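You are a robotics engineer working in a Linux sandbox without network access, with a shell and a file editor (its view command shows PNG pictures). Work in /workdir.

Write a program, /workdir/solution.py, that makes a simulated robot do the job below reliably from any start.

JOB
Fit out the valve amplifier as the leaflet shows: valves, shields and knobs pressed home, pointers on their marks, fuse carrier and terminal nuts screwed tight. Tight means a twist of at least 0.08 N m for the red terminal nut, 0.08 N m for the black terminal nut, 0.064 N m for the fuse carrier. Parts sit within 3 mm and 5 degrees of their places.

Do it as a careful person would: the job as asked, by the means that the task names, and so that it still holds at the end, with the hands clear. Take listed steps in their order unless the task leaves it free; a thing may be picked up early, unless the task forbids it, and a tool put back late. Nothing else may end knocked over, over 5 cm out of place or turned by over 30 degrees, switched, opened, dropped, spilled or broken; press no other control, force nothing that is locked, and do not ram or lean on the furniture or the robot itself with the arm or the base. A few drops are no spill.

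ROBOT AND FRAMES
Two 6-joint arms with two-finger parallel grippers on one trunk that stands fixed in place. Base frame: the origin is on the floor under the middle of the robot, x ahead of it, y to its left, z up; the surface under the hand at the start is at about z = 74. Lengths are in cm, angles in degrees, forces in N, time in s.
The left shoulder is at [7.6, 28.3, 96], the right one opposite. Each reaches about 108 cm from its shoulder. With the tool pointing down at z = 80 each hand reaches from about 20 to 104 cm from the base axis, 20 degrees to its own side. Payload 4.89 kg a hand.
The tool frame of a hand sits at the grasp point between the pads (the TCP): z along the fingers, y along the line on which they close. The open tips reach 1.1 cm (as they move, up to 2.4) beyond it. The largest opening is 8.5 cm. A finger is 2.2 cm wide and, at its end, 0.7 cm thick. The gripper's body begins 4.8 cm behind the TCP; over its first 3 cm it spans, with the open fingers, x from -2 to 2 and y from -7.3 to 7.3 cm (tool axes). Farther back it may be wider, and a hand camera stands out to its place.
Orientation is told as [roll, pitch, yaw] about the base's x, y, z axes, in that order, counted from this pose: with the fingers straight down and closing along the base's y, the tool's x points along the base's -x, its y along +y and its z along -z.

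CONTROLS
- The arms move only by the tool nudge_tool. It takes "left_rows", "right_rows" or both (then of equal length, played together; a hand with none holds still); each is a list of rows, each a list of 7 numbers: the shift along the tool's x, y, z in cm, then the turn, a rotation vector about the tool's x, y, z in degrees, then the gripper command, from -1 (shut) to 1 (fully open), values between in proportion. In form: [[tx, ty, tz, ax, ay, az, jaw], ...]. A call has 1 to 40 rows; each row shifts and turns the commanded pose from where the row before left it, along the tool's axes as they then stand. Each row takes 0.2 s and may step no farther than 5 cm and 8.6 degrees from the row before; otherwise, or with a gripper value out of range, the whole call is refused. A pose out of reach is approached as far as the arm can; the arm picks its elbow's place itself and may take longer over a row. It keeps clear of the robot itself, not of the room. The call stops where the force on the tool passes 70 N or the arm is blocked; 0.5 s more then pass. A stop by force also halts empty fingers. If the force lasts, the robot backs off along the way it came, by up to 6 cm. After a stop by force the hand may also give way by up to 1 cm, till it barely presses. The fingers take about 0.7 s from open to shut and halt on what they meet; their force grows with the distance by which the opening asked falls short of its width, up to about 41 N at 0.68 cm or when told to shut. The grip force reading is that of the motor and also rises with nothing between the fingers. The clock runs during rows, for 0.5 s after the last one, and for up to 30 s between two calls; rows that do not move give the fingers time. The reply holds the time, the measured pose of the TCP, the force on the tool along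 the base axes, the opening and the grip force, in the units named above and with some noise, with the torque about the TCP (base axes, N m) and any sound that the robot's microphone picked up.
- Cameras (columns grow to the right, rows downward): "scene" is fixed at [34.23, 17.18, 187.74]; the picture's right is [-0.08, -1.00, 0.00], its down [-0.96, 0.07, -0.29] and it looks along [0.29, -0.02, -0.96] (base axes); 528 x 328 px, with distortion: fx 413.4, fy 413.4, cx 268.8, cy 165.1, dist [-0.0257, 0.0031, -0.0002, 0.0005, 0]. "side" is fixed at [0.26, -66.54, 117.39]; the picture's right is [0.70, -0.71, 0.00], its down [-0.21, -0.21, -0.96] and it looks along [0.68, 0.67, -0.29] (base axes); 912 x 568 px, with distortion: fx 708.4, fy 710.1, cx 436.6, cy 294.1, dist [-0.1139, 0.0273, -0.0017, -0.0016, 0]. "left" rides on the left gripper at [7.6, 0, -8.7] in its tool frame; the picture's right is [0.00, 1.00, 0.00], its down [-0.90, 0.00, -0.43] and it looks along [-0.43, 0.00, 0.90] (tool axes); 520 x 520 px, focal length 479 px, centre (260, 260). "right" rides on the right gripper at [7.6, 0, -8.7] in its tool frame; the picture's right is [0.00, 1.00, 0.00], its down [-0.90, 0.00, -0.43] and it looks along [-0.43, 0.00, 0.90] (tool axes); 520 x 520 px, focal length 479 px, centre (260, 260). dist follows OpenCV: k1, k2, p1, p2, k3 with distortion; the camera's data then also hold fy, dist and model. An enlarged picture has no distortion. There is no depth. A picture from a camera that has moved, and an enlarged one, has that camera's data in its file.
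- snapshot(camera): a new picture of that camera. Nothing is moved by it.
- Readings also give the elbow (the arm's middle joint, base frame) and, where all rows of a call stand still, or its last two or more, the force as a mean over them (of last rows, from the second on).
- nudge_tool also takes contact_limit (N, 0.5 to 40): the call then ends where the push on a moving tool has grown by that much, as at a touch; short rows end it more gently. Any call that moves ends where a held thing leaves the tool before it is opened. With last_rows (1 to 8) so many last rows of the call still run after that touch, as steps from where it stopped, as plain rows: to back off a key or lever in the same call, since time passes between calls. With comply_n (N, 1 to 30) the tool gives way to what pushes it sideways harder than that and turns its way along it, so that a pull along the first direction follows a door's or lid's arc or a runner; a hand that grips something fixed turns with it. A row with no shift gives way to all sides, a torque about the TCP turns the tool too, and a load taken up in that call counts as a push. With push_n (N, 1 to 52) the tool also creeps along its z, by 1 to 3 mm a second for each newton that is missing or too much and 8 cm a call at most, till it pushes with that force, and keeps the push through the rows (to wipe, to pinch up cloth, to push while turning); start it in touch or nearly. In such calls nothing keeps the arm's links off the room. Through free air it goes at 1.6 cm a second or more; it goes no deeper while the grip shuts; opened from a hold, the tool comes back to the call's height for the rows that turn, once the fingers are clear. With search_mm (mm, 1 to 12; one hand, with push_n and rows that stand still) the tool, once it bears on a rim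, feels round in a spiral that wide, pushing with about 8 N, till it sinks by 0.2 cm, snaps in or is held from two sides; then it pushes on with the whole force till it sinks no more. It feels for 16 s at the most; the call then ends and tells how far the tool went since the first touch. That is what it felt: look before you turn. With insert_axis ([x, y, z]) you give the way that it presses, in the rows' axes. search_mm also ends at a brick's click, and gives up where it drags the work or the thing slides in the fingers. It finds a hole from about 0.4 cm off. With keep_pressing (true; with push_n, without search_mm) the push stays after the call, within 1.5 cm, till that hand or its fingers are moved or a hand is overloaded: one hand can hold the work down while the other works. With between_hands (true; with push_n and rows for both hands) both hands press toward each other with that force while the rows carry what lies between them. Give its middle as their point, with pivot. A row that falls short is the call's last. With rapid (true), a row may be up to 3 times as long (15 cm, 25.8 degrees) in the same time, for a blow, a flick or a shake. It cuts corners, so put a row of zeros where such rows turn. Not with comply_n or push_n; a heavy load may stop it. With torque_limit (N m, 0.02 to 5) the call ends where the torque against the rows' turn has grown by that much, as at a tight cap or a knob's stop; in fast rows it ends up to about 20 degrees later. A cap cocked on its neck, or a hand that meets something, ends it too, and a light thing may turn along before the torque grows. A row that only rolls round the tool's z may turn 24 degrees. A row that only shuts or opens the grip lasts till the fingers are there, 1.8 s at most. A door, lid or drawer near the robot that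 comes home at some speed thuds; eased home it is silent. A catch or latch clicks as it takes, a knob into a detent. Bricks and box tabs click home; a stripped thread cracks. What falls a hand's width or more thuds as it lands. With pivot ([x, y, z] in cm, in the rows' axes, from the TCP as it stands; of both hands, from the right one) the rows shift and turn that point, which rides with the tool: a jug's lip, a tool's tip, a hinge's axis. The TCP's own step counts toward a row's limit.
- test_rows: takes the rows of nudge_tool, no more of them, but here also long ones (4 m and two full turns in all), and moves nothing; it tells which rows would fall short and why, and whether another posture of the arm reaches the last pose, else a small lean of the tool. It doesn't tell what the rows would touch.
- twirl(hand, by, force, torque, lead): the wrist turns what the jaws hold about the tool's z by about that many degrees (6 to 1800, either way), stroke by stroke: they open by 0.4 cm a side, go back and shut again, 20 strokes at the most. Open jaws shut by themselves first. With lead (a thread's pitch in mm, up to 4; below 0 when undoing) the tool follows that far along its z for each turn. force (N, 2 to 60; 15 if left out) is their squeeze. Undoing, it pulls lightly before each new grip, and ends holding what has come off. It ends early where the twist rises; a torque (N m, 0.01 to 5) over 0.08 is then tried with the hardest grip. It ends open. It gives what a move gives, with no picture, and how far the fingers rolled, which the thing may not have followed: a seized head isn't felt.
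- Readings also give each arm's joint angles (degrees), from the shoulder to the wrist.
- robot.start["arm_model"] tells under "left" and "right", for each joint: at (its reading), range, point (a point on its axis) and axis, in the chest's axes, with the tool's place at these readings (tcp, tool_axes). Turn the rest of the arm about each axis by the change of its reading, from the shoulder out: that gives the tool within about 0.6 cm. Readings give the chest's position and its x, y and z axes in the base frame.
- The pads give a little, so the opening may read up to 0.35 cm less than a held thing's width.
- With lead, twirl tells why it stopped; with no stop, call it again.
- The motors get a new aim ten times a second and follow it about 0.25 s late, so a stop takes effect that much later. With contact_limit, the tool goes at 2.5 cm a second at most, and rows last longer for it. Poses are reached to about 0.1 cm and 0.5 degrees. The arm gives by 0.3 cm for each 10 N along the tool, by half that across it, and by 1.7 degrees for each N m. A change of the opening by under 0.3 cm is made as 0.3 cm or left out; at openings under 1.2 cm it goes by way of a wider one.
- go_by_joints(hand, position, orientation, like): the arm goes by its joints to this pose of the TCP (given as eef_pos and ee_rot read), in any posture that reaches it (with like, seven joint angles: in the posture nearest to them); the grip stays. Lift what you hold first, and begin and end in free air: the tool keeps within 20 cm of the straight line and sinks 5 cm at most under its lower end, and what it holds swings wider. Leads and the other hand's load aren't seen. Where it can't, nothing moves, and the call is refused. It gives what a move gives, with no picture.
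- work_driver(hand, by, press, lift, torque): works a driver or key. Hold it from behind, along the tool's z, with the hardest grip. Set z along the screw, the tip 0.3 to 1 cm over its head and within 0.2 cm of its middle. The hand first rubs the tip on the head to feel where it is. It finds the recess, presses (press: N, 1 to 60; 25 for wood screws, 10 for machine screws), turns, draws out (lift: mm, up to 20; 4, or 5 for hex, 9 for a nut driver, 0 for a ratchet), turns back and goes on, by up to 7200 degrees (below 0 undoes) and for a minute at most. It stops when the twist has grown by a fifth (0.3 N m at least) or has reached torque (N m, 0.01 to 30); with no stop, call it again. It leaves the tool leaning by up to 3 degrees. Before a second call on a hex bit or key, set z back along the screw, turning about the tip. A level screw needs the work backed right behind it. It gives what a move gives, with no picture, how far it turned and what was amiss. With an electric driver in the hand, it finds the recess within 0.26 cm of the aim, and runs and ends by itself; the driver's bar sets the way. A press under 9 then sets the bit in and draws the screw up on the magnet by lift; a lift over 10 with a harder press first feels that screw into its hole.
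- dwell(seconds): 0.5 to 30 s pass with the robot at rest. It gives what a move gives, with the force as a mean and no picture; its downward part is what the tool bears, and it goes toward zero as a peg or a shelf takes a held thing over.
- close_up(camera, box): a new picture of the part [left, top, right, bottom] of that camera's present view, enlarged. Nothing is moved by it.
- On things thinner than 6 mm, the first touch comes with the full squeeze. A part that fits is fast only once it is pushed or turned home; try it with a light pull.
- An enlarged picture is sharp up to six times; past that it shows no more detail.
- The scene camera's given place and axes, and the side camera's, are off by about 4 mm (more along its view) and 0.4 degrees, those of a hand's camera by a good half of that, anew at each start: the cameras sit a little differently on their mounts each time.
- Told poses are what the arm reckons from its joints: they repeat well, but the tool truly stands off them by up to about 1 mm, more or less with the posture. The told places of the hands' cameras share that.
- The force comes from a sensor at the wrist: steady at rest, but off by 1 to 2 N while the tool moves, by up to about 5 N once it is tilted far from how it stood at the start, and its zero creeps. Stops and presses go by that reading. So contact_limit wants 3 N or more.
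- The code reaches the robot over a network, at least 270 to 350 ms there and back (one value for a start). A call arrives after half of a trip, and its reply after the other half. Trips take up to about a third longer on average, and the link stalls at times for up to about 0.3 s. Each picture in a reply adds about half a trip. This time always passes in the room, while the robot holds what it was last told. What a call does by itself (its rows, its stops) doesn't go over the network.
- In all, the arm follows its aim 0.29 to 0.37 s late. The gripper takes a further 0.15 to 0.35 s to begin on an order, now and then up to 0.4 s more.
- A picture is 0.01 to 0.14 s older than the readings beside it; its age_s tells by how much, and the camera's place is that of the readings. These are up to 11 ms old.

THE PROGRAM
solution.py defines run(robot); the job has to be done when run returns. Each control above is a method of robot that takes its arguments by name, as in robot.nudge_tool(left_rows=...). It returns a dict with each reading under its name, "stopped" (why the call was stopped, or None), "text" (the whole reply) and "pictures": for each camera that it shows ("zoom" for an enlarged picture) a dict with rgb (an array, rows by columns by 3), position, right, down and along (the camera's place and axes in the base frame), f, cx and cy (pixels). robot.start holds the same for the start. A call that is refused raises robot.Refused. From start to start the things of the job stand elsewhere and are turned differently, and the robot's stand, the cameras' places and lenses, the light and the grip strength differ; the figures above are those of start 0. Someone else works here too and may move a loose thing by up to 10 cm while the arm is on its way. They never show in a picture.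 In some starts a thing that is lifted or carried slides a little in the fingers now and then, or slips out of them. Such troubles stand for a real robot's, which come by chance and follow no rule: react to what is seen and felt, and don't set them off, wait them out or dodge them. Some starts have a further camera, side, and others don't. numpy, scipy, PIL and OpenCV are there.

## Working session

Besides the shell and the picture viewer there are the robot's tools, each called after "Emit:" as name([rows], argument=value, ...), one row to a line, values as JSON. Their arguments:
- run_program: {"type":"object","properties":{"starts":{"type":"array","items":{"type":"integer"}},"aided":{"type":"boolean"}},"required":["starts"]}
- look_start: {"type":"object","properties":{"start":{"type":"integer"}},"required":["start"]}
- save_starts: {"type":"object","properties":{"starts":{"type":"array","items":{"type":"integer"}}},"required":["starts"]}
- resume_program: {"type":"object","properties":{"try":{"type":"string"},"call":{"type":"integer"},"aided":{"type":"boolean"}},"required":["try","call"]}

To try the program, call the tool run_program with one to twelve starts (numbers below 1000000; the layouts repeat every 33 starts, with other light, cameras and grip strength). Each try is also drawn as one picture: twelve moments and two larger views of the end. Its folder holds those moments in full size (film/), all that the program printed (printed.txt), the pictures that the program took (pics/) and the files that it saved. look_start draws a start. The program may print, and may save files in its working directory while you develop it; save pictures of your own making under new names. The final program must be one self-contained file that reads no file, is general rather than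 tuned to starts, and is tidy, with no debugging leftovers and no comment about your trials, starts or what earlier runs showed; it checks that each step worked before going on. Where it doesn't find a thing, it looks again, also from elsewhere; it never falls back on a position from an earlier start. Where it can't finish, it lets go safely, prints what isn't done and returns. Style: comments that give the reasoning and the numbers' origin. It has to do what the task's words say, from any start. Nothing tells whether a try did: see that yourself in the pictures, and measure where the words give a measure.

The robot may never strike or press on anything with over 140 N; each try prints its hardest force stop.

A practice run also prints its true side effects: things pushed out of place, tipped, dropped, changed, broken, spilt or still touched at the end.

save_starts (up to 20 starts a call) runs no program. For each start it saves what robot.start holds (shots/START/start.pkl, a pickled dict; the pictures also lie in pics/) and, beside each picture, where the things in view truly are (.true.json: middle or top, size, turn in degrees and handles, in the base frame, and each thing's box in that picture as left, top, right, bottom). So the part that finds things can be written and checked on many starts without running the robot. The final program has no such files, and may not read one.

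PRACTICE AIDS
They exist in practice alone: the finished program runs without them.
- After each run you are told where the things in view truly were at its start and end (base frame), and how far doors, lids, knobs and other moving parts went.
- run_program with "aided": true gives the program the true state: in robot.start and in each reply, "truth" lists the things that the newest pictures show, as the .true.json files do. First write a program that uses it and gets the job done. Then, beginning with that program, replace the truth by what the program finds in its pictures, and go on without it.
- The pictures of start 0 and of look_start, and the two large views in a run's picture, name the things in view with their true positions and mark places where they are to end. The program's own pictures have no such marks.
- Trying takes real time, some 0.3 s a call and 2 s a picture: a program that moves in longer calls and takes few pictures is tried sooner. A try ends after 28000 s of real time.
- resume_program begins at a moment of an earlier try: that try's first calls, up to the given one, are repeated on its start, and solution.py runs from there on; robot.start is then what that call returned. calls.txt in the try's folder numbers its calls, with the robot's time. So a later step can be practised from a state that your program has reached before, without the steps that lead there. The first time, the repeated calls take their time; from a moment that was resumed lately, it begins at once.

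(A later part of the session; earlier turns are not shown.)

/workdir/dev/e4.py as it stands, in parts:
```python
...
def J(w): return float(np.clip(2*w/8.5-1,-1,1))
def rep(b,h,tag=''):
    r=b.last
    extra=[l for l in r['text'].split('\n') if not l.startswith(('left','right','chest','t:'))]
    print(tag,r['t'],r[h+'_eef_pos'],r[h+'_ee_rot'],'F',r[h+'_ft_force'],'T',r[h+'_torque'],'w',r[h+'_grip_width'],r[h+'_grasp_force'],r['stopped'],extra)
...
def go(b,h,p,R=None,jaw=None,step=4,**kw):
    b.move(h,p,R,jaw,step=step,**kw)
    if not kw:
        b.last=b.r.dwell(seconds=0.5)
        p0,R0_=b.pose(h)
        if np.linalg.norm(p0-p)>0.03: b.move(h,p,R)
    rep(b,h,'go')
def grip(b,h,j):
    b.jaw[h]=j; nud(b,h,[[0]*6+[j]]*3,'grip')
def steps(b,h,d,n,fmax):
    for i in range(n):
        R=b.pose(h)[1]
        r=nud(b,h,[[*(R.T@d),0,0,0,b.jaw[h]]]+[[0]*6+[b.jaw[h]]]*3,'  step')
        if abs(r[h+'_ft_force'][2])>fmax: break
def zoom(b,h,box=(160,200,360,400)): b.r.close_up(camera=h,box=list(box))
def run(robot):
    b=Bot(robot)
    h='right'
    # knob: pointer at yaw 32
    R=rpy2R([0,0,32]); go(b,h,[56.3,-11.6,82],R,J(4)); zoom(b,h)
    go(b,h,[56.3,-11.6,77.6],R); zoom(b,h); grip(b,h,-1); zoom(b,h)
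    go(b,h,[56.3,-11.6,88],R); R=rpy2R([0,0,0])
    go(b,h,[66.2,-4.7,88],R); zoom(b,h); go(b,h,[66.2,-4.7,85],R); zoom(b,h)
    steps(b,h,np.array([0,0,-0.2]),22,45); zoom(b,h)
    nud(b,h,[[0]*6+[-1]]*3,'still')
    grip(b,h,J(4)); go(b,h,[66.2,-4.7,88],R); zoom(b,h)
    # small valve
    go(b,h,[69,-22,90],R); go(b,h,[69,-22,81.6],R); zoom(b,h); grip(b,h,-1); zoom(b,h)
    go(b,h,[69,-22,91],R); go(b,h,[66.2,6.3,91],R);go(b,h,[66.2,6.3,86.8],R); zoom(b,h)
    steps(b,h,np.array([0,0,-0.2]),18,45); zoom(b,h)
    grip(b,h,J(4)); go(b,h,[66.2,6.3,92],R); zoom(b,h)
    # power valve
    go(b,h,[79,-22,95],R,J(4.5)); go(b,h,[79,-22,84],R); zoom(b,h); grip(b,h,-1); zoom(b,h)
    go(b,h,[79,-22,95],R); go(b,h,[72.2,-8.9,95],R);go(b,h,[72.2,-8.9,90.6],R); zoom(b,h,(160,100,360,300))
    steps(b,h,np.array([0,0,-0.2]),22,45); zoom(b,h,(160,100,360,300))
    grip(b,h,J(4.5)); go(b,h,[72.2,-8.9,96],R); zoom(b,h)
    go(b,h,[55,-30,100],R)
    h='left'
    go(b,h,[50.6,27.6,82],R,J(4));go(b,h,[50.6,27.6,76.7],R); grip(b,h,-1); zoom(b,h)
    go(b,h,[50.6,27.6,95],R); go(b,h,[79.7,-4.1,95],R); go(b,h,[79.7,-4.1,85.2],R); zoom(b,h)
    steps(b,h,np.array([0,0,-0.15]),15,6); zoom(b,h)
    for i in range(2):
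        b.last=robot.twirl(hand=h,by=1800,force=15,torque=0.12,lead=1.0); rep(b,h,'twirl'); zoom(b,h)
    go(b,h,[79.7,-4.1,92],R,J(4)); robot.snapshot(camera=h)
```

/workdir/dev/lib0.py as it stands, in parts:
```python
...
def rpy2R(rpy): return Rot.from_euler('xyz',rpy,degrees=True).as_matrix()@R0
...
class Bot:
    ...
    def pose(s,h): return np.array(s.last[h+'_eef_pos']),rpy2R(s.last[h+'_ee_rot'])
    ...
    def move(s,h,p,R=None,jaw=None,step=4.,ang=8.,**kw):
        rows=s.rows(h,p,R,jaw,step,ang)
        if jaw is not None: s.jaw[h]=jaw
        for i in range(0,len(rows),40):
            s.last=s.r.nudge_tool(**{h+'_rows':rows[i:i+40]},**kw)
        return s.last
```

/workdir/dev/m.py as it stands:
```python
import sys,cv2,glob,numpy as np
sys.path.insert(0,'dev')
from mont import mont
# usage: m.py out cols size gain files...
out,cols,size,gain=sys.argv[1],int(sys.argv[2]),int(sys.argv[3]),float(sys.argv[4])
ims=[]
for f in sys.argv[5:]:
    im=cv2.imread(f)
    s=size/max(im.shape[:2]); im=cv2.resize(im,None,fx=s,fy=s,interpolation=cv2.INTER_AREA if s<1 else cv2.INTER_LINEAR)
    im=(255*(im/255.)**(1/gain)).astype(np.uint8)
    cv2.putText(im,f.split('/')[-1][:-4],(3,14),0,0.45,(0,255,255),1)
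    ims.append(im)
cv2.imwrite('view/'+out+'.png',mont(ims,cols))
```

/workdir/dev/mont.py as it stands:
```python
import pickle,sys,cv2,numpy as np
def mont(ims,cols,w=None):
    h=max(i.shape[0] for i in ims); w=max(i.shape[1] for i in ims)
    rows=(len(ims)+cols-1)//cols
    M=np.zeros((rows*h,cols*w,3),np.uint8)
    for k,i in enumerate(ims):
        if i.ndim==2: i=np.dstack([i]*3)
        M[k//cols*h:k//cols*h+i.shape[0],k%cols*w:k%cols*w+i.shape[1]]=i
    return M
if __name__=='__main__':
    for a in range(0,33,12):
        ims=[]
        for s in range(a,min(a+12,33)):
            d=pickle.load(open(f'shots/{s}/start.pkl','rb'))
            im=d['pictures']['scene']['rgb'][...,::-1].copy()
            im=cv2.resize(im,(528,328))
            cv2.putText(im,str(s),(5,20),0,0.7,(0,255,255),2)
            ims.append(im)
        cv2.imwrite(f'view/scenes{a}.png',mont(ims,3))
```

Emit:
run_program(starts=[0])

```text
start 0: the program ran to its end; ended at 374 s after 171 calls; force stops 0; side effects: none; picture: runs/006_start0/film.png
truly, at the start (base frame, cm): rectifier valve middle [83.7, 47.1, 75.9], turned 115.0 degrees; power valve middle [74.0, 27.4, 76.4], turned -163.0 degrees; power valve middle [91.2, 35.2, 75.6], turned -39.0 degrees; power valve middle [79.0, -22.0, 79.9], turned -90.0 degrees; power valve middle [83.6, -34.8, 76.4], turned 170.0 degrees; small valve middle [69.0, 36.5, 79.0], turned -90.0 degrees; valve shield middle [61.4, 36.0, 76.2], turned 91.0 degrees; small valve middle [69.0, -22.0, 79.0], turned -90.0 degrees; valve shield middle [76.8, -36.8, 76.2], turned -69.0 degrees; pointer knob middle [56.3, -11.6, 75.7], turned 32.0 degrees; pointer knob middle [50.0, 2.4, 74.9], turned -155.0 degrees; pointer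 knob middle [60.9, -30.8, 75.7], turned -122.0 degrees; red terminal nut middle [50.6, 27.6, 74.7], turned 7.0 degrees; black terminal nut middle [61.2, 25.7, 75.5], turned -51.0 degrees; fuse carrier middle [62.6, 47.4, 74.9], turned 93.0 degrees; teal recital t-shirt middle [63.9, 59.0, 77.5], its own corners (two of the hem, then the upper outer ends) [[55.8, 59.5, 74.2], [63.4, 61.3, 74.1], [65.5, 49.1, 74.1], [57.9, 66.3, 74.3]], the middle of its top edge [73.1, 53.7, 74.2], 17% lying open
truly, at the end (base frame, cm): rectifier valve middle [83.7, 47.1, 75.9], turned 115.0 degrees; power valve middle [74.0, 27.4, 76.4], turned -163.0 degrees; power valve middle [91.2, 35.2, 75.6], turned -39.0 degrees; power valve middle [72.2, -8.8, 84.9], turned -96.0 degrees; power valve middle [83.6, -34.8, 76.4], turned 170.0 degrees; small valve middle [69.0, 36.5, 79.0], turned -90.0 degrees; valve shield middle [61.4, 36.1, 76.2], turned 91.0 degrees; small valve middle [66.2, 6.4, 82.9], turned -90.0 degrees; valve shield middle [76.8, -36.8, 76.2], turned -69.0 degrees; pointer knob middle [66.5, -4.8, 81.2], turned 0.0 degrees; pointer knob middle [50.0, 2.4, 74.9], turned -155.0 degrees; pointer knob middle [60.9, -30.8, 75.7], turned -122.0 degrees; red terminal nut middle [79.8, -4.0, 81.7], turned -160.0 degrees; black terminal nut middle [61.2, 25.7, 75.5], turned -51.0 degrees; fuse carrier middle [62.6, 47.4, 74.9], turned 93.0 degrees; amplifier chassis middle [73.0, 3.0, 80.5], turned -90.0 degrees
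.77, 88.97] [0.0, -0.3, -0.4] F [-3.2, 2.1, 32.7] T [-0.03, 0.14, -0.01] w 2.88 40.6 None []
  step 186.4 [72.26, -8.77, 88.97] [0.0, -0.4, -0.3] F [-4.0, 1.5, 36.7] T [-0.03, 0.19, 0.02] w 2.88 40.9 None []
  step 188.1 [72.26, -8.77, 88.96] [0.1, -0.4, -0.3] F [-5.3, 1.2, 40.4] T [-0.03, 0.17, 0.03] w 2.88 40.8 None []
  step 189.8 [72.26, -8.77, 88.93] [0.1, -0.6, -0.2] F [-5.5, 0.2, 43.8] T [0.06, 0.21, 0.09] w 2.88 41.4 None []
  step 191.5 [72.32, -8.76, 88.39] [0.1, -0.5, -0.2] F [-2.0, 1.6, 38.4] T [-0.03, 0.29, 0.1] w 2.88 41.1 None []
  step 193.3 [72.33, -8.77, 88.39] [0.1, -0.5, -0.2] F [-5.0, 0.7, 43.7] T [0.0, 0.32, 0.09] w 2.88 40.7 None []
grip 196.8 [72.33, -8.76, 88.39] [0.1, -0.5, -0.2] F [0.2, -0.1, -0.5] T [0.03, 0.04, 0.0] w 4.54 0.1 None []
go 200.5 [72.19, -8.93, 96.0] [-0.2, 0.1, -0.2] F [-0.6, -0.5, -0.7] T [0.07, -0.07, -0.01] w 4.54 0.1 None []
go 205.7 [55.02, -30.07, 100.06] [-0.2, 0.1, -0.2] F [0.2, -0.5, -0.9] T [0.08, 0.04, -0.01] w 4.54 0.1 None []
go 210.3 [50.58, 27.6, 82.02] [0.0, 0.3, 0.0] F [0.0, 0.1, 0.4] T [-0.02, -0.01, 0.01] w 4.03 0.0 None []
go 214.0 [50.57, 27.61, 76.66] [0.0, -0.1, 0.0] F [0.5, 0.1, 0.7] T [-0.02, 0.06, 0.0] w 4.03 0.1 None []
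grip 216.1 [50.57, 27.61, 76.67] [0.0, -0.1, 0.0] F [0.5, 0.2, 0.4] T [-0.03, 0.06, 0.0] w 1.94 40.7 None []
go 220.9 [50.62, 27.6, 94.97] [0.0, 0.0, 0.0] F [-0.1, 0.5, -0.1] T [-0.08, -0.03, -0.01] w 1.94 41.3 None []
go 226.4 [79.65, -4.07, 95.0] [0.0, 0.0, 0.0] F [0.2, 0.4, -0.1] T [-0.06, 0.03, -0.01] w 1.94 40.5 None []
go 230.3 [79.73, -4.09, 85.2] [0.0, 0.0, 0.0] F [0.1, 0.4, 0.1] T [-0.07, 0.0, 0.01] w 1.94 40.6 None []
  step 232.5 [79.7, -4.17, 85.07] [0.0, 0.0, 0.0] F [0.0, 0.5, 0.3] T [-0.07, -0.01, 0.01] w 1.94 40.9 None []
  step 234.2 [79.72, -4.17, 84.88] [0.0, 0.0, 0.0] F [-0.3, 0.1, 0.2] T [-0.01, -0.05, 0.02] w 1.94 40.6 None []
  step 236.0 [79.73, -4.17, 84.87] [0.0, 0.0, 0.0] F [0.1, -0.1, 2.6] T [0.01, -0.03, 0.02] w 1.94 40.8 None []
  step 237.7 [79.73, -4.17, 84.87] [0.0, -0.1, 0.0] F [-0.4, 0.4, 6.6] T [0.01, 0.0, 0.02] w 1.94 41.0 None []
twirl 302.3 [79.8, -3.99, 83.97] [0.0, 0.2, -170.1] F [-0.5, -0.1, 0.8] T [0.01, -0.08, 0.01] w 2.95 0.0 None ['fingers rolled: 1070.0', 'strokes: 7']
twirl 365.3 [79.81, -3.99, 83.76] [0.1, -0.7, -170.2] F [-0.4, 0.4, 0.1] T [-0.06, -0.07, 0.01] w 2.95 0.0 None ['fingers rolled: 900.0', 'strokes: 6']
go 373.5 [79.62, -4.12, 92.06] [0.0, 0.2, 0.0] F [-0.3, 0.2, 0.1] T [-0.03, -0.06, -0.01] w 4.03 0.1 None []
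```

```bash
cd /workdir; cut -c1-170 runs/006_start0/printed.txt | sed 's/None \[\]//' | head -92; python3 dev/m.py a 5 330 1.4 $(ls runs/006_start0/pics/*zoom.png)
```

```text
go 5.0 [56.36, -11.6, 81.99] [0.5, 0.0, 31.9] F [0.4, -0.2, -0.3] T [0.04, 0.06, 0.0] w 4.0 0.1 
go 8.1 [56.29, -11.61, 77.6] [0.0, 0.3, 32.4] F [0.4, 0.2, 0.0] T [-0.02, 0.06, 0.0] w 4.0 0.0 
grip 10.5 [56.28, -11.6, 77.61] [-0.3, -0.1, 32.4] F [-0.2, -0.2, 0.2] T [0.03, -0.03, 0.0] w 2.48 40.8 
go 14.9 [56.29, -11.61, 87.97] [0.0, 0.3, 31.9] F [0.1, -0.4, -0.8] T [0.06, 0.03, -0.02] w 2.48 40.6 
go 19.1 [66.26, -4.68, 88.03] [0.1, 0.1, 0.1] F [-0.5, -0.5, -0.5] T [0.06, -0.06, -0.01] w 2.48 40.5 
go 21.9 [66.19, -4.68, 85.01] [0.1, 0.1, 0.1] F [0.6, -0.1, -0.7] T [0.02, 0.08, 0.0] w 2.48 40.9 
  step 24.1 [66.19, -4.68, 84.81] [0.1, 0.1, 0.1] F [-0.4, -0.7, -0.2] T [0.1, -0.05, 0.01] w 2.48 40.6 
  step 25.9 [66.21, -4.68, 84.59] [0.1, 0.1, 0.1] F [0.2, -0.6, -0.6] T [0.09, 0.02, 0.01] w 2.48 40.4 
  step 27.6 [66.21, -4.67, 84.41] [0.1, 0.1, 0.1] F [0.0, -0.5, -0.1] T [0.08, 0.01, 0.01] w 2.48 41.1 
  step 29.3 [66.21, -4.68, 84.24] [0.1, 0.0, 0.1] F [1.1, -0.8, 1.9] T [0.07, 0.06, 0.03] w 2.48 41.0 
  step 31.0 [66.24, -4.69, 84.21] [0.1, 0.0, 0.1] F [1.0, -0.9, 4.5] T [0.03, 0.05, 0.02] w 2.48 40.7 
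  step 32.7 [66.29, -4.72, 84.16] [0.1, -0.1, 0.1] F [0.7, -1.6, 7.5] T [0.02, 0.03, 0.01] w 2.48 41.6 
  step 34.5 [66.29, -4.73, 84.15] [0.1, -0.2, 0.1] F [1.5, -1.7, 10.2] T [0.02, 0.04, 0.01] w 2.48 40.9 
  step 36.2 [66.3, -4.75, 84.12] [0.0, -0.3, 0.0] F [1.1, -1.9, 14.1] T [-0.1, 0.05, 0.01] w 2.48 40.6 
  step 37.9 [66.3, -4.76, 83.25] [0.0, 0.0, 0.0] F [3.0, -1.5, 1.0] T [-0.17, 0.04, 0.0] w 2.48 40.9 
  step 39.6 [66.31, -4.74, 83.24] [0.0, 0.0, 0.0] F [2.4, -2.1, 3.9] T [-0.16, 0.09, 0.01] w 2.48 41.0 
  step 41.3 [66.31, -4.74, 83.22] [0.0, 0.0, 0.0] F [0.7, -3.1, 7.9] T [-0.18, 0.07, 0.0] w 2.48 41.1 
  step 43.0 [66.32, -4.73, 83.21] [0.0, -0.1, 0.0] F [0.2, -3.3, 12.4] T [-0.21, 0.14, 0.0] w 2.48 40.5 
  step 44.8 [66.34, -4.75, 83.19] [0.1, -0.2, 0.1] F [-0.9, -1.6, 15.8] T [-0.19, 0.09, 0.0] w 2.48 40.5 
  step 46.5 [66.33, -4.78, 83.09] [0.0, -0.2, 0.0] F [0.8, -3.9, 18.9] T [-0.24, 0.07, 0.02] w 2.48 40.8 None ['heard: snap']
  step 48.3 [66.33, -4.77, 83.09] [0.0, -0.4, 0.0] F [-0.1, -4.5, 22.6] T [-0.24, 0.08, -0.01] w 2.48 41.2 
  step 50.0 [66.32, -4.77, 83.09] [-0.1, -0.4, 0.0] F [-1.5, -4.9, 27.0] T [-0.28, 0.05, -0.02] w 2.48 40.8 
  step 51.7 [66.35, -4.78, 82.99] [0.0, -0.4, 0.0] F [-1.5, -5.2, 28.6] T [-0.26, 0.1, 0.01] w 2.48 40.2 
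  step 53.5 [66.35, -4.77, 82.76] [0.0, -0.4, 0.0] F [-1.4, -5.9, 28.9] T [-0.2, 0.1, 0.02] w 2.48 40.3 
  step 55.2 [66.36, -4.77, 82.58] [0.0, -0.4, 0.0] F [-1.8, -5.9, 29.4] T [-0.21, 0.1, 0.01] w 2.48 41.3 
  step 56.9 [66.39, -4.76, 82.31] [0.0, -0.3, 0.0] F [-0.2, -2.4, 26.2] T [-0.39, 0.14, 0.05] w 2.48 40.6 
  step 58.6 [66.39, -4.76, 82.31] [0.0, -0.2, 0.1] F [-2.3, -2.1, 29.2] T [-0.41, 0.03, 0.06] w 2.48 41.0 
  step 60.4 [66.4, -4.75, 82.3] [0.0, -0.1, 0.1] F [-3.4, -3.2, 34.9] T [-0.25, 0.23, 0.03] w 2.48 40.8 
still 62.4 [66.4, -4.75, 82.3] [0.1, -0.1, 0.1] F [-2.1, -4.1, 33.7] T [-0.84, 0.31, 0.14] w 2.48 40.8 
grip 65.2 [66.44, -4.74, 82.31] [0.1, 0.1, 0.1] F [0.4, 0.3, 0.1] T [-0.05, 0.06, 0.0] w 4.07 0.0 
go 69.0 [66.25, -4.75, 87.97] [0.1, 0.1, 0.1] F [-0.2, 0.1, -0.9] T [-0.01, -0.02, -0.02] w 4.07 0.0 
go 73.7 [68.99, -21.99, 90.01] [0.2, 0.1, 0.1] F [0.5, -0.1, -0.7] T [0.02, 0.08, 0.01] w 4.07 0.0 
go 77.9 [69.01, -22.03, 81.6] [-0.2, 0.1, 0.2] F [0.5, 0.2, -0.5] T [-0.02, 0.06, 0.0] w 4.07 0.1 
grip 80.5 [69.01, -22.03, 81.6] [0.3, 0.1, 0.2] F [0.6, 0.4, 0.1] T [-0.05, 0.09, 0.0] w 2.09 40.6 
go 84.9 [68.96, -21.94, 91.0] [-0.2, -0.5, -0.3] F [0.2, 0.4, -0.8] T [-0.06, 0.04, -0.01] w 2.09 41.1 
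go 89.8 [66.22, 6.28, 91.01] [-0.2, 0.1, 0.1] F [0.0, -0.3, -0.7] T [0.05, -0.01, -0.01] w 2.09 40.6 
go 93.5 [66.15, 6.32, 86.82] [0.4, 0.1, -0.4] F [0.5, 0.3, -0.4] T [-0.03, 0.07, 0.0] w 2.09 40.7 
  step 95.7 [66.15, 6.31, 86.6] [0.3, 0.1, -0.4] F [0.3, -0.3, -1.0] T [0.05, 0.06, 0.01] w 2.09 40.7 
  step 97.4 [66.13, 6.31, 86.4] [0.3, 0.1, -0.4] F [0.1, -0.2, -0.8] T [0.04, 0.02, 0.02] w 2.09 40.8 
  step 99.1 [66.17, 6.35, 86.27] [0.5, 0.0, -0.4] F [1.7, 1.5, 3.0] T [0.17, 0.01, -0.01] w 2.09 40.3 
  step 100.8 [66.19, 6.38, 86.09] [0.4, 0.0, -0.4] F [0.8, 1.5, 3.2] T [0.07, 0.03, 0.0] w 2.09 40.9 
  step 102.5 [66.19, 6.37, 86.04] [0.6, 0.0, -0.4] F [-0.2, 2.5, 5.7] T [0.14, 0.01, 0.01] w 2.09 41.1 
  step 104.3 [66.19, 6.36, 86.01] [0.6, 0.0, -0.4] F [-0.7, 2.1, 9.3] T [0.15, 0.06, 0.0] w 2.09 40.6 
  step 106.0 [66.17, 6.37, 85.87] [0.6, 0.0, -0.4] F [-0.7, 2.5, 9.8] T [0.09, 0.1, 0.01] w 2.09 41.1 
  step 107.7 [66.17, 6.34, 85.8] [0.6, 0.0, -0.4] F [-1.1, 1.8, 13.3] T [0.1, 0.17, 0.01] w 2.09 40.9 
  step 109.5 [66.19, 6.37, 85.49] [0.6, 0.0, -0.4] F [0.0, 2.6, 9.6] T [0.13, 0.05, 0.01] w 2.09 41.2 None ['heard: snap']
  step 111.2 [66.2, 6.38, 85.49] [0.6, 0.1, -0.4] F [-1.3, 1.9, 13.9] T [0.06, 0.15, 0.02] w 2.09 40.8 
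  step 112.9 [66.2, 6.38, 85.49] [0.5, 0.1, -0.4] F [-2.2, 1.1, 17.5] T [0.05, 0.2, 0.0] w 2.09 40.2 
  step 114.7 [66.21, 6.39, 85.48] [0.4, 0.1, -0.4] F [-3.0, 0.7, 21.8] T [-0.05, 0.24, 0.01] w 2.09 40.9 
  step 116.4 [66.22, 6.41, 85.48] [0.4, 0.0, -0.4] F [-3.6, 0.3, 25.1] T [-0.07, 0.22, 0.01] w 2.09 41.3 
  step 118.1 [66.21, 6.42, 85.47] [0.4, -0.2, -0.4] F [-2.0, 0.0, 28.4] T [-0.11, 0.15, 0.03] w 2.09 41.2 
  step 119.8 [66.21, 6.42, 85.46] [0.4, -0.3, -0.4] F [-2.8, -0.8, 32.7] T [-0.1, 0.17, 0.02] w 2.09 40.7 
  step 121.5 [66.21, 6.42, 85.46] [0.5, -0.4, -0.4] F [-3.6, -1.4, 36.6] T [-0.12, 0.19, 0.01] w 2.09 41.0 
  step 123.3 [66.24, 6.43, 85.25] [0.5, -0.5, -0.4] F [-2.9, -1.5, 36.6] T [-0.08, 0.17, 0.02] w 2.09 40.8 
  step 125.0 [66.24, 6.41, 85.12] [0.5, -0.5, -0.4] F [-4.3, -1.8, 37.8] T [-0.11, 0.05, 0.03] w 2.09 40.6 
grip 128.2 [66.24, 6.41, 85.12] [0.5, -0.5, -0.4] F [-0.3, -0.4, -0.2] T [0.05, -0.03, 0.02] w 4.03 0.1 
go 132.0 [66.23, 6.3, 91.98] [-0.1, 0.3, 0.1] F [0.6, 0.0, -0.8] T [0.0, 0.1, -0.01] w 4.03 0.1 
go 137.5 [78.95, -22.0, 95.04] [0.1, -0.2, 0.1] F [0.2, -0.3, -1.2] T [0.03, 0.04, 0.01] w 4.57 0.0 
go 141.4 [79.08, -22.01, 84.01] [0.1, -0.3, 0.2] F [0.4, -0.2, -0.3] T [0.03, 0.06, 0.0] w 4.57 0.1 
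grip 143.8 [79.09, -21.91, 84.01] [0.1, -0.3, 0.1] F [-0.2, -0.2, -0.2] T [-0.02, -0.02, 0.0] w 2.88 40.9 
go 147.1 [79.02, -22.02, 95.0] [0.2, 0.1, 0.1] F [0.8, 0.0, -1.1] T [0.01, 0.12, -0.01] w 2.88 40.8 
go 151.2 [72.22, -8.86, 95.03] [-0.2, 0.2, 0.1] F [0.0, -0.4, -1.5] T [0.06, 0.01, 0.0] w 2.88 39.9 
go 154.9 [72.25, -8.95, 90.63] [-0.2, 0.2, -0.4] F [0.6, -0.2, -1.3] T [0.03, 0.1, 0.0] w 2.88 40.9 
  step 157.1 [72.2, -8.96, 90.43] [-0.2, 0.1, -0.4] F [0.1, -0.6, -0.9] T [0.09, 0.02, 0.01] w 2.88 41.1 
  step 158.8 [72.22, -8.97, 90.22] [-0.2, 0.1, -0.4] F [0.4, 0.3, -1.0] T [-0.03, 0.08, 0.01] w 2.88 40.7 
  step 160.6 [72.2, -8.95, 90.06] [-0.2, 0.1, -0.4] F [0.1, 0.0, 2.0] T [0.04, -0.02, 0.01] w 2.88 40.4 
  step 162.3 [72.2, -8.94, 90.06] [-0.2, 0.1, -0.4] F [0.1, 0.5, 6.4] T [-0.09, 0.1, 0.01] w 2.88 40.6 
  step 164.0 [72.21, -8.93, 90.06] [-0.3, 0.2, -0.4] F [-0.4, -0.2, 10.7] T [-0.06, 0.17, 0.01] w 2.88 40.8 
  step 165.7 [72.22, -8.93, 90.06] [-0.3, 0.2, -0.4] F [-0.6, -0.2, 12.6] T [-0.11, 0.21, 0.01] w 2.88 41.5 
  step 167.4 [72.23, -8.92, 90.06] [-0.4, 0.2, -0.4] F [-1.0, -0.4, 16.5] T [-0.15, 0.28, 0.0] w 2.88 40.8 
  step 169.1 [72.3, -8.9, 90.08] [-0.4, 0.2, -0.4] F [-1.4, -0.4, 20.3] T [-0.21, 0.3, 0.01] w 2.88 41.1 
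  step 170.8 [72.28, -8.81, 89.46] [0.2, -0.2, -0.4] F [1.0, 1.5, 11.4] T [0.11, 0.02, 0.03] w 2.88 40.7 
  step 172.6 [72.28, -8.8, 89.42] [0.1, -0.2, -0.4] F [1.0, 1.2, 14.6] T [0.11, 0.07, 0.01] w 2.88 40.9 
  step 174.3 [72.3, -8.79, 89.36] [0.1, -0.2, -0.4] F [0.5, 0.4, 17.6] T [0.15, 0.13, 0.01] w 2.88 41.1 
  step 176.0 [72.26, -8.78, 88.98] [0.0, -0.3, -0.4] F [0.4, 2.1, 13.2] T [0.03, -0.07, 0.02] w 2.88 40.7 None ['heard: snap']
  step 177.7 [72.25, -8.78, 88.98] [0.0, -0.3, -0.4] F [-0.2, 3.4, 17.0] T [0.03, -0.06, 0.01] w 2.88 41.6 
  step 179.5 [72.26, -8.78, 88.97] [0.0, -0.3, -0.4] F [-1.1, 3.4, 21.0] T [-0.06, -0.04, 0.02] w 2.88 41.2 
  step 181.2 [72.26, -8.77, 88.97] [0.0, -0.3, -0.4] F [-1.3, 2.6, 24.9] T [0.01, 0.1, 0.02] w 2.88 40.4 
  step 182.9 [72.25, -8.77, 88.97] [0.0, -0.3, -0.4] F [-2.5, 2.5, 28.8] T [-0.04, 0.1, 0.02] w 2.88 40.8 
  step 184.6 [72.26, -8.77, 88.97] [0.0, -0.3, -0.4] F [-3.2, 2.1, 32.7] T [-0.03, 0.14, -0.01] w 2.88 40.6 
  step 186.4 [72.26, -8.77, 88.97] [0.0, -0.4, -0.3] F [-4.0, 1.5, 36.7] T [-0.03, 0.19, 0.02] w 2.88 40.9 
  step 188.1 [72.26, -8.77, 88.96] [0.1, -0.4, -0.3] F [-5.3, 1.2, 40.4] T [-0.03, 0.17, 0.03] w 2.88 40.8 
  step 189.8 [72.26, -8.77, 88.93] [0.1, -0.6, -0.2] F [-5.5, 0.2, 43.8] T [0.06, 0.21, 0.09] w 2.88 41.4 
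  step 191.5 [72.32, -8.76, 88.39] [0.1, -0.5, -0.2] F [-2.0, 1.6, 38.4] T [-0.03, 0.29, 0.1] w 2.88 41.1 
  step 193.3 [72.33, -8.77, 88.39] [0.1, -0.5, -0.2] F [-5.0, 0.7, 43.7] T [0.0, 0.32, 0.09] w 2.88 40.7 
grip 196.8 [72.33, -8.76, 88.39] [0.1, -0.5, -0.2] F [0.2, -0.1, -0.5] T [0.03, 0.04, 0.0] w 4.54 0.1 
go 200.5 [72.19, -8.93, 96.0] [-0.2, 0.1, -0.2] F [-0.6, -0.5, -0.7] T [0.07, -0.07, -0.01] w 4.54 0.1 
go 205.7 [55.02, -30.07, 100.06] [-0.2, 0.1, -0.2] F [0.2, -0.5, -0.9] T [0.08, 0.04, -0.01] w 4.54 0.1 
go 210.3 [50.58, 27.6, 82.02] [0.0, 0.3, 0.0] F [0.0, 0.1, 0.4] T [-0.02, -0.01, 0.01] w 4.03 0.0 
go 214.0 [50.57, 27.61, 76.66] [0.0, -0.1, 0.0] F [0.5, 0.1, 0.7] T [-0.02, 0.06, 0.0] w 4.03 0.1 
grip 216.1 [50.57, 27.61, 76.67] [0.0, -0.1, 0.0] F [0.5, 0.2, 0.4] T [-0.03, 0.06, 0.0] w 1.94 40.7 
go 220.9 [50.62, 27.6, 94.97] [0.0, 0.0, 0.0] F [-0.1, 0.5, -0.1] T [-0.08, -0.03, -0.01] w 1.94 41.3 
```

View /workdir/view/a.png

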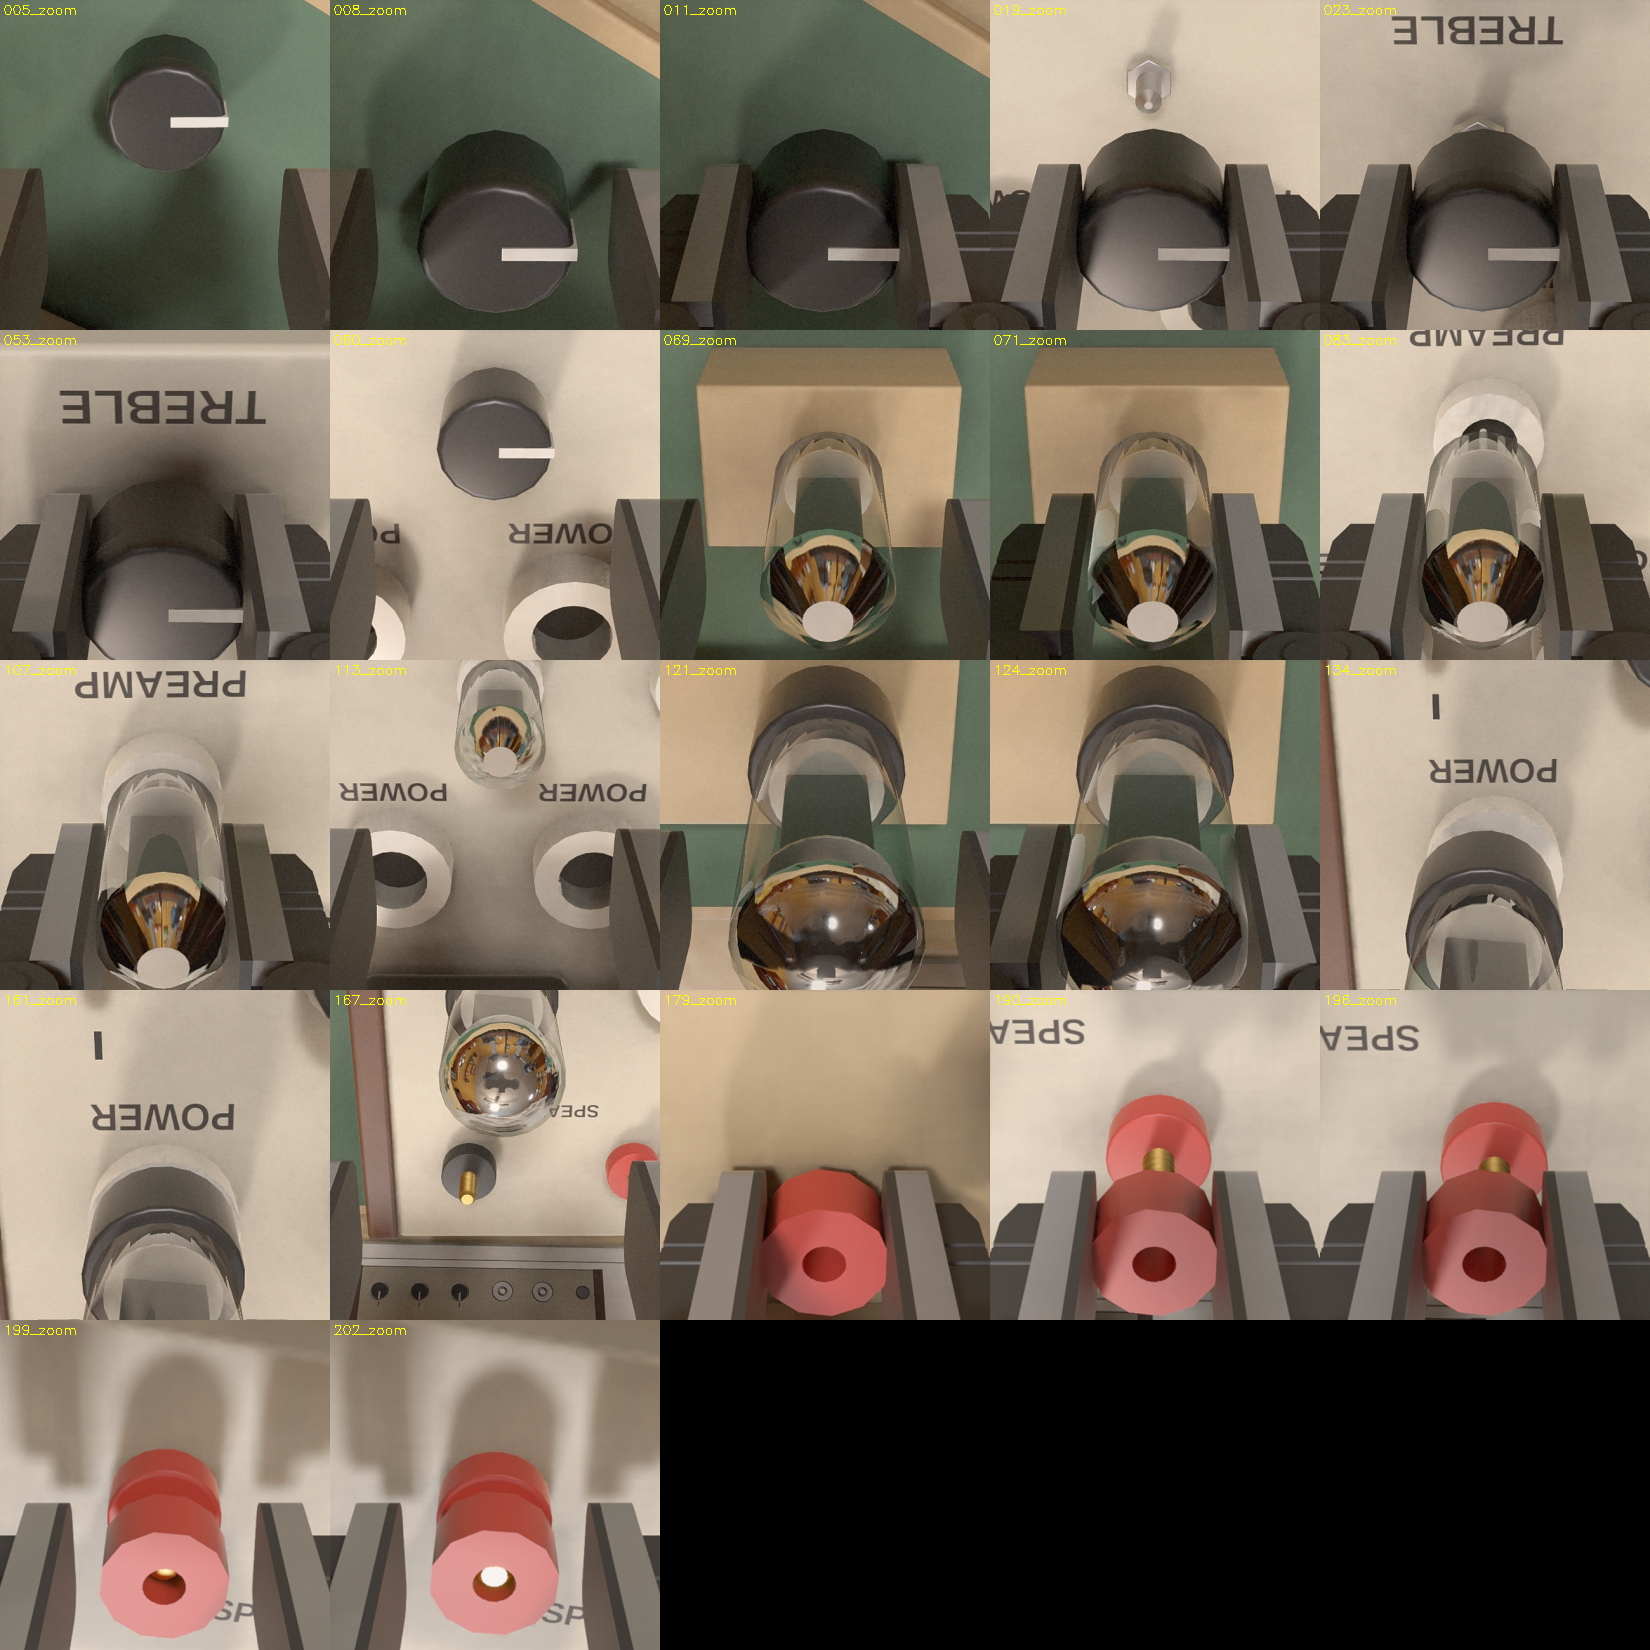

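```bash
cd /workdir; ls -la --time-style=full-iso runs/006_start0 | head -8; tail -8 runs/006_start0/calls.txt
python3 - <<'EOF'
s=open('dev/e4.py').read()
open('dev/lib1.py','w').write(s[:s.index('def run(robot)')])
EOF
cat > dev/e5.py <<'EOF'
def unit(v): v=np.array(v,float); return v/np.linalg.norm(v)
def tilted(pins,alpha=45):
    # tool for a part whose pins point along 'pins' (horizontal); camera on the pins' side
    a=unit(pins); dn=unit(np.array([0,0,-1.])-a*(-a[2])); c,s=np.cos(np.radians(alpha)),np.sin(np.radians(alpha))
    z=c*a+s*dn; x=s*a-c*dn
    return np.c_[x,np.cross(z,x),z]
def run(robot):
    b=Bot(robot); h='left'; R=rpy2R([0,0,0]); b.jaw[h]=J(4)
    go(b,h,[79.8,-4.0,83.6],R)
    for i in range(3):
        b.last=robot.twirl(hand=h,by=1800,force=15,torque=0.12,lead=1.0); rep(b,h,'twirl'); zoom(b,h)
        if 'twist' in b.last['text'] or b.last['stopped']: print(b.last['text']); break
    p,Rr=b.pose(h); go(b,h,p+[0,0,10],Rr,J(4))
    b.move(h,p+[0,0,10],rpy2R([0,0,-90]))
    # fuse carrier: head middle at (61.66,47.3,74.9), stem toward +x
    a=[np.cos(np.radians(3)),np.sin(np.radians(3)),0]; R=tilted(a)
    go(b,h,[60,47,95],R,J(3.2))
    head=np.array([61.66,47.3,74.9]); 
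    p=head+[0,0,1.75]-unit(a)*0.9   # lowest pad corner under the head's middle
    go(b,h,p+[0,0,5],R); zoom(b,h); go(b,h,p,R); zoom(b,h); grip(b,h,-1); zoom(b,h)
    local=R.T@(head-p); print('local',local)
    go(b,h,p+[0,0,15],R); zoom(b,h)
    R=rpy2R([0,-45,0]); t=np.array([66.2,17.1,82.2+2.0+0.7])
    go(b,h,t-R@local+[0,0,6],R); go(b,h,t-R@local+[0,0,0.8],R); zoom(b,h,(140,180,380,420))
    steps(b,h,np.array([0,0,-0.25]),14,6); zoom(b,h,(140,180,380,420))
    grip(b,h,J(3.2)); zoom(b,h,(140,180,380,420))
    p,_=b.pose(h); go(b,h,p-R[:,2]*4,R); R=rpy2R([0,0,0]); go(b,h,[66.2,17.1,92],R); zoom(b,h)
EOF
cat dev/lib0.py dev/lib1.py dev/e5.py > solution.py
```

```text
total 1308
drwxr-xr-x 4 agent agent    4096 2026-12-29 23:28:37.875287384 +0000 .
drwxr-xr-x 7 agent agent    4096 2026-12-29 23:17:23.647262742 +0000 ..
-rw-r--r-- 1 agent agent    3567 1970-01-01 00:00:00.000000000 +0000 calls.txt
drwxr-xr-x 2 agent agent    4096 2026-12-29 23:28:37.859287384 +0000 film
-rw-r--r-- 1 agent agent 1302379 1970-01-01 00:00:00.000000000 +0000 film.png
drwxr-xr-x 2 agent agent    4096 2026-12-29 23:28:16.534080044 +0000 pics
-rw-r--r-- 1 agent agent   11342 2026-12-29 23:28:15.919286582 +0000 printed.txt
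164 302.3 s twirl
165 302.6 s close_up
166 365.3 s twirl
167 365.6 s close_up
168 371.1 s nudge_tool
169 372.4 s dwell
170 373.5 s nudge_tool
171 373.8 s snapshot
```

Emit:
resume_program(try="006_start0", call=171)

```text
start 0: the program ran to its end; ended at 484 s after 53 calls; force stops 0; side effects: none; picture: runs/007_start0/film.png
truly, at the start (base frame, cm): rectifier valve middle [83.7, 47.1, 75.9], turned 115.0 degrees; power valve middle [74.0, 27.4, 76.4], turned -163.0 degrees; power valve middle [91.2, 35.2, 75.6], turned -39.0 degrees; power valve middle [79.0, -22.0, 79.9], turned -90.0 degrees; power valve middle [83.6, -34.8, 76.4], turned 170.0 degrees; small valve middle [69.0, 36.5, 79.0], turned -90.0 degrees; valve shield middle [61.4, 36.0, 76.2], turned 91.0 degrees; small valve middle [69.0, -22.0, 79.0], turned -90.0 degrees; valve shield middle [76.8, -36.8, 76.2], turned -69.0 degrees; pointer knob middle [56.3, -11.6, 75.7], turned 32.0 degrees; pointer knob middle [50.0, 2.4, 74.9], turned -155.0 degrees; pointer knob middle [60.9, -30.8, 75.7], turned -122.0 degrees; red terminal nut middle [50.6, 27.6, 74.7], turned 7.0 degrees; black terminal nut middle [61.2, 25.7, 75.5], turned -51.0 degrees; fuse carrier middle [62.6, 47.4, 74.9], turned 93.0 degrees; teal recital t-shirt middle [63.9, 59.0, 77.5], its own corners (two of the hem, then the upper outer ends) [[55.8, 59.5, 74.2], [63.4, 61.3, 74.1], [65.5, 49.1, 74.1], [57.9, 66.3, 74.3]], the middle of its top edge [73.1, 53.7, 74.2], 17% lying open
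truly, at the end (base frame, cm): rectifier valve middle [83.7, 47.1, 75.9], turned 115.0 degrees; power valve middle [74.0, 27.4, 76.4], turned -163.0 degrees; power valve middle [91.2, 35.2, 75.6], turned -39.0 degrees; power valve middle [72.2, -8.8, 84.9], turned -96.0 degrees; power valve middle [83.6, -34.8, 76.4], turned 170.0 degrees; small valve middle [69.0, 36.5, 79.0], turned -90.0 degrees; valve shield middle [61.4, 36.1, 76.2], turned 91.0 degrees; small valve middle [66.2, 6.4, 82.9], turned -90.0 degrees; valve shield middle [76.8, -36.8, 76.2], turned -69.0 degrees; pointer knob middle [66.5, -4.8, 81.2], turned 0.0 degrees; pointer knob middle [50.0, 2.4, 74.9], turned -155.0 degrees; pointer knob middle [60.9, -30.8, 75.7], turned -122.0 degrees; red terminal nut middle [79.8, -4.0, 81.6], turned -156.0 degrees; black terminal nut middle [61.2, 25.7, 75.5], turned -51.0 degrees; fuse carrier middle [62.6, 47.4, 74.9], turned 93.0 degrees; amplifier chassis middle [73.0, 3.0, 80.5], turned -90.0 degrees
 rolled: 352.0
strokes: 5
stopped: the twist at the wrist rose to the torque asked for
go 419.3 [79.84, -4.01, 93.49] [0.3, -0.2, 0.5] F [-0.5, 0.0, -0.4] T [0.0, -0.08, 0.0] w 4.03 0.0 None []
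go 428.5 [62.63, 39.99, 95.04] [5.4, 39.6, -161.4] F [0.1, 2.3, -2.2] T [-0.19, -0.19, -0.22] w 3.17 0.1 None []
go 432.1 [62.55, 40.16, 94.18] [5.1, 40.2, -161.6] F [-0.1, 2.5, -2.1] T [-0.22, -0.18, -0.24] w 3.17 0.0 None []
go 436.1 [62.47, 40.37, 92.77] [5.3, 40.6, -161.1] F [-0.5, 2.4, -2.4] T [-0.2, -0.26, -0.24] w 3.17 0.0 None []
grip 438.5 [62.46, 40.38, 92.78] [5.3, 40.6, -161.1] F [-0.6, 2.2, -2.1] T [-0.19, -0.25, -0.22] w 0.0 33.6 None []
local [-0.6  -0.    1.87]
go 442.4 [62.46, 40.49, 92.7] [5.3, 40.6, -161.1] F [-0.6, 2.5, -1.9] T [-0.22, -0.23, -0.24] w 0.0 33.2 None []
go 450.4 [64.5, 17.07, 91.86] [0.1, -45.1, 0.1] F [-0.6, 3.1, -2.8] T [-0.3, -0.33, -0.33] w 0.0 33.1 None []
go 454.1 [64.51, 17.03, 86.52] [-0.7, -45.1, 0.6] F [-0.1, 3.1, -2.6] T [-0.29, -0.26, -0.33] w 0.0 33.1 None []
  step 456.3 [64.49, 17.04, 86.29] [-0.6, -45.1, 0.5] F [-0.1, 2.7, -3.0] T [-0.25, -0.29, -0.28] w 0.0 32.7 None []
  step 458.0 [64.49, 17.02, 85.99] [-0.6, -45.1, 0.5] F [-0.1, 3.3, -2.6] T [-0.31, -0.26, -0.34] w 0.0 33.7 None []
  step 459.7 [64.5, 17.03, 85.78] [-0.6, -45.1, 0.5] F [-0.3, 2.9, -2.7] T [-0.28, -0.29, -0.31] w 0.0 32.8 None []
  step 461.4 [64.49, 17.02, 85.51] [-0.6, -45.1, 0.6] F [-0.3, 3.1, -2.7] T [-0.29, -0.29, -0.32] w 0.0 33.0 None []
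  step 463.2 [64.5, 17.02, 85.31] [-0.6, -45.1, 0.5] F [-0.4, 3.2, -2.9] T [-0.3, -0.31, -0.32] w 0.0 32.7 None []
  step 464.9 [64.5, 17.02, 85.0] [-0.6, -45.1, 0.6] F [-0.3, 3.1, -2.8] T [-0.3, -0.3, -0.32] w 0.0 33.3 None []
  step 466.6 [64.5, 17.02, 84.78] [-0.6, -45.1, 0.5] F [-0.2, 2.8, -2.5] T [-0.27, -0.27, -0.3] w 0.0 33.2 None []
  step 468.3 [64.47, 17.02, 84.61] [-0.6, -45.2, 0.6] F [-0.8, 3.0, 0.6] T [-0.24, -0.27, -0.27] w 0.0 33.2 None []
  step 470.0 [64.46, 17.02, 84.6] [-0.7, -45.5, 0.6] F [-1.2, 3.6, 5.4] T [-0.24, -0.35, -0.3] w 0.0 33.5 None []
  step 471.7 [64.45, 17.02, 84.6] [-0.7, -45.7, 0.6] F [-1.3, 3.9, 9.8] T [-0.22, -0.32, -0.28] w 0.0 33.3 None []
grip 474.8 [64.44, 17.01, 84.61] [-0.6, -45.8, 0.6] F [-0.5, 3.2, -2.4] T [-0.29, -0.29, -0.34] w 3.2 0.1 None []
go 478.8 [61.52, 16.98, 87.44] [0.2, -45.2, -0.4] F [-0.2, 3.2, -3.0] T [-0.29, -0.31, -0.36] w 3.2 0.1 None []
go 483.4 [66.2, 17.13, 92.02] [-0.2, 0.0, -0.1] F [-0.6, 0.5, -0.4] T [-0.06, -0.1, 0.0] w 3.2 0.1 None []
```

```bash
cd /workdir; ls runs; python3 dev/m.py a 5 330 1.4 $(ls $(ls -d runs/* | tail -1)/pics/*zoom.png | tail -10)
```

```text
003_start0
004_start0
005_start0
005_start3
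006_start0
007_start0
```

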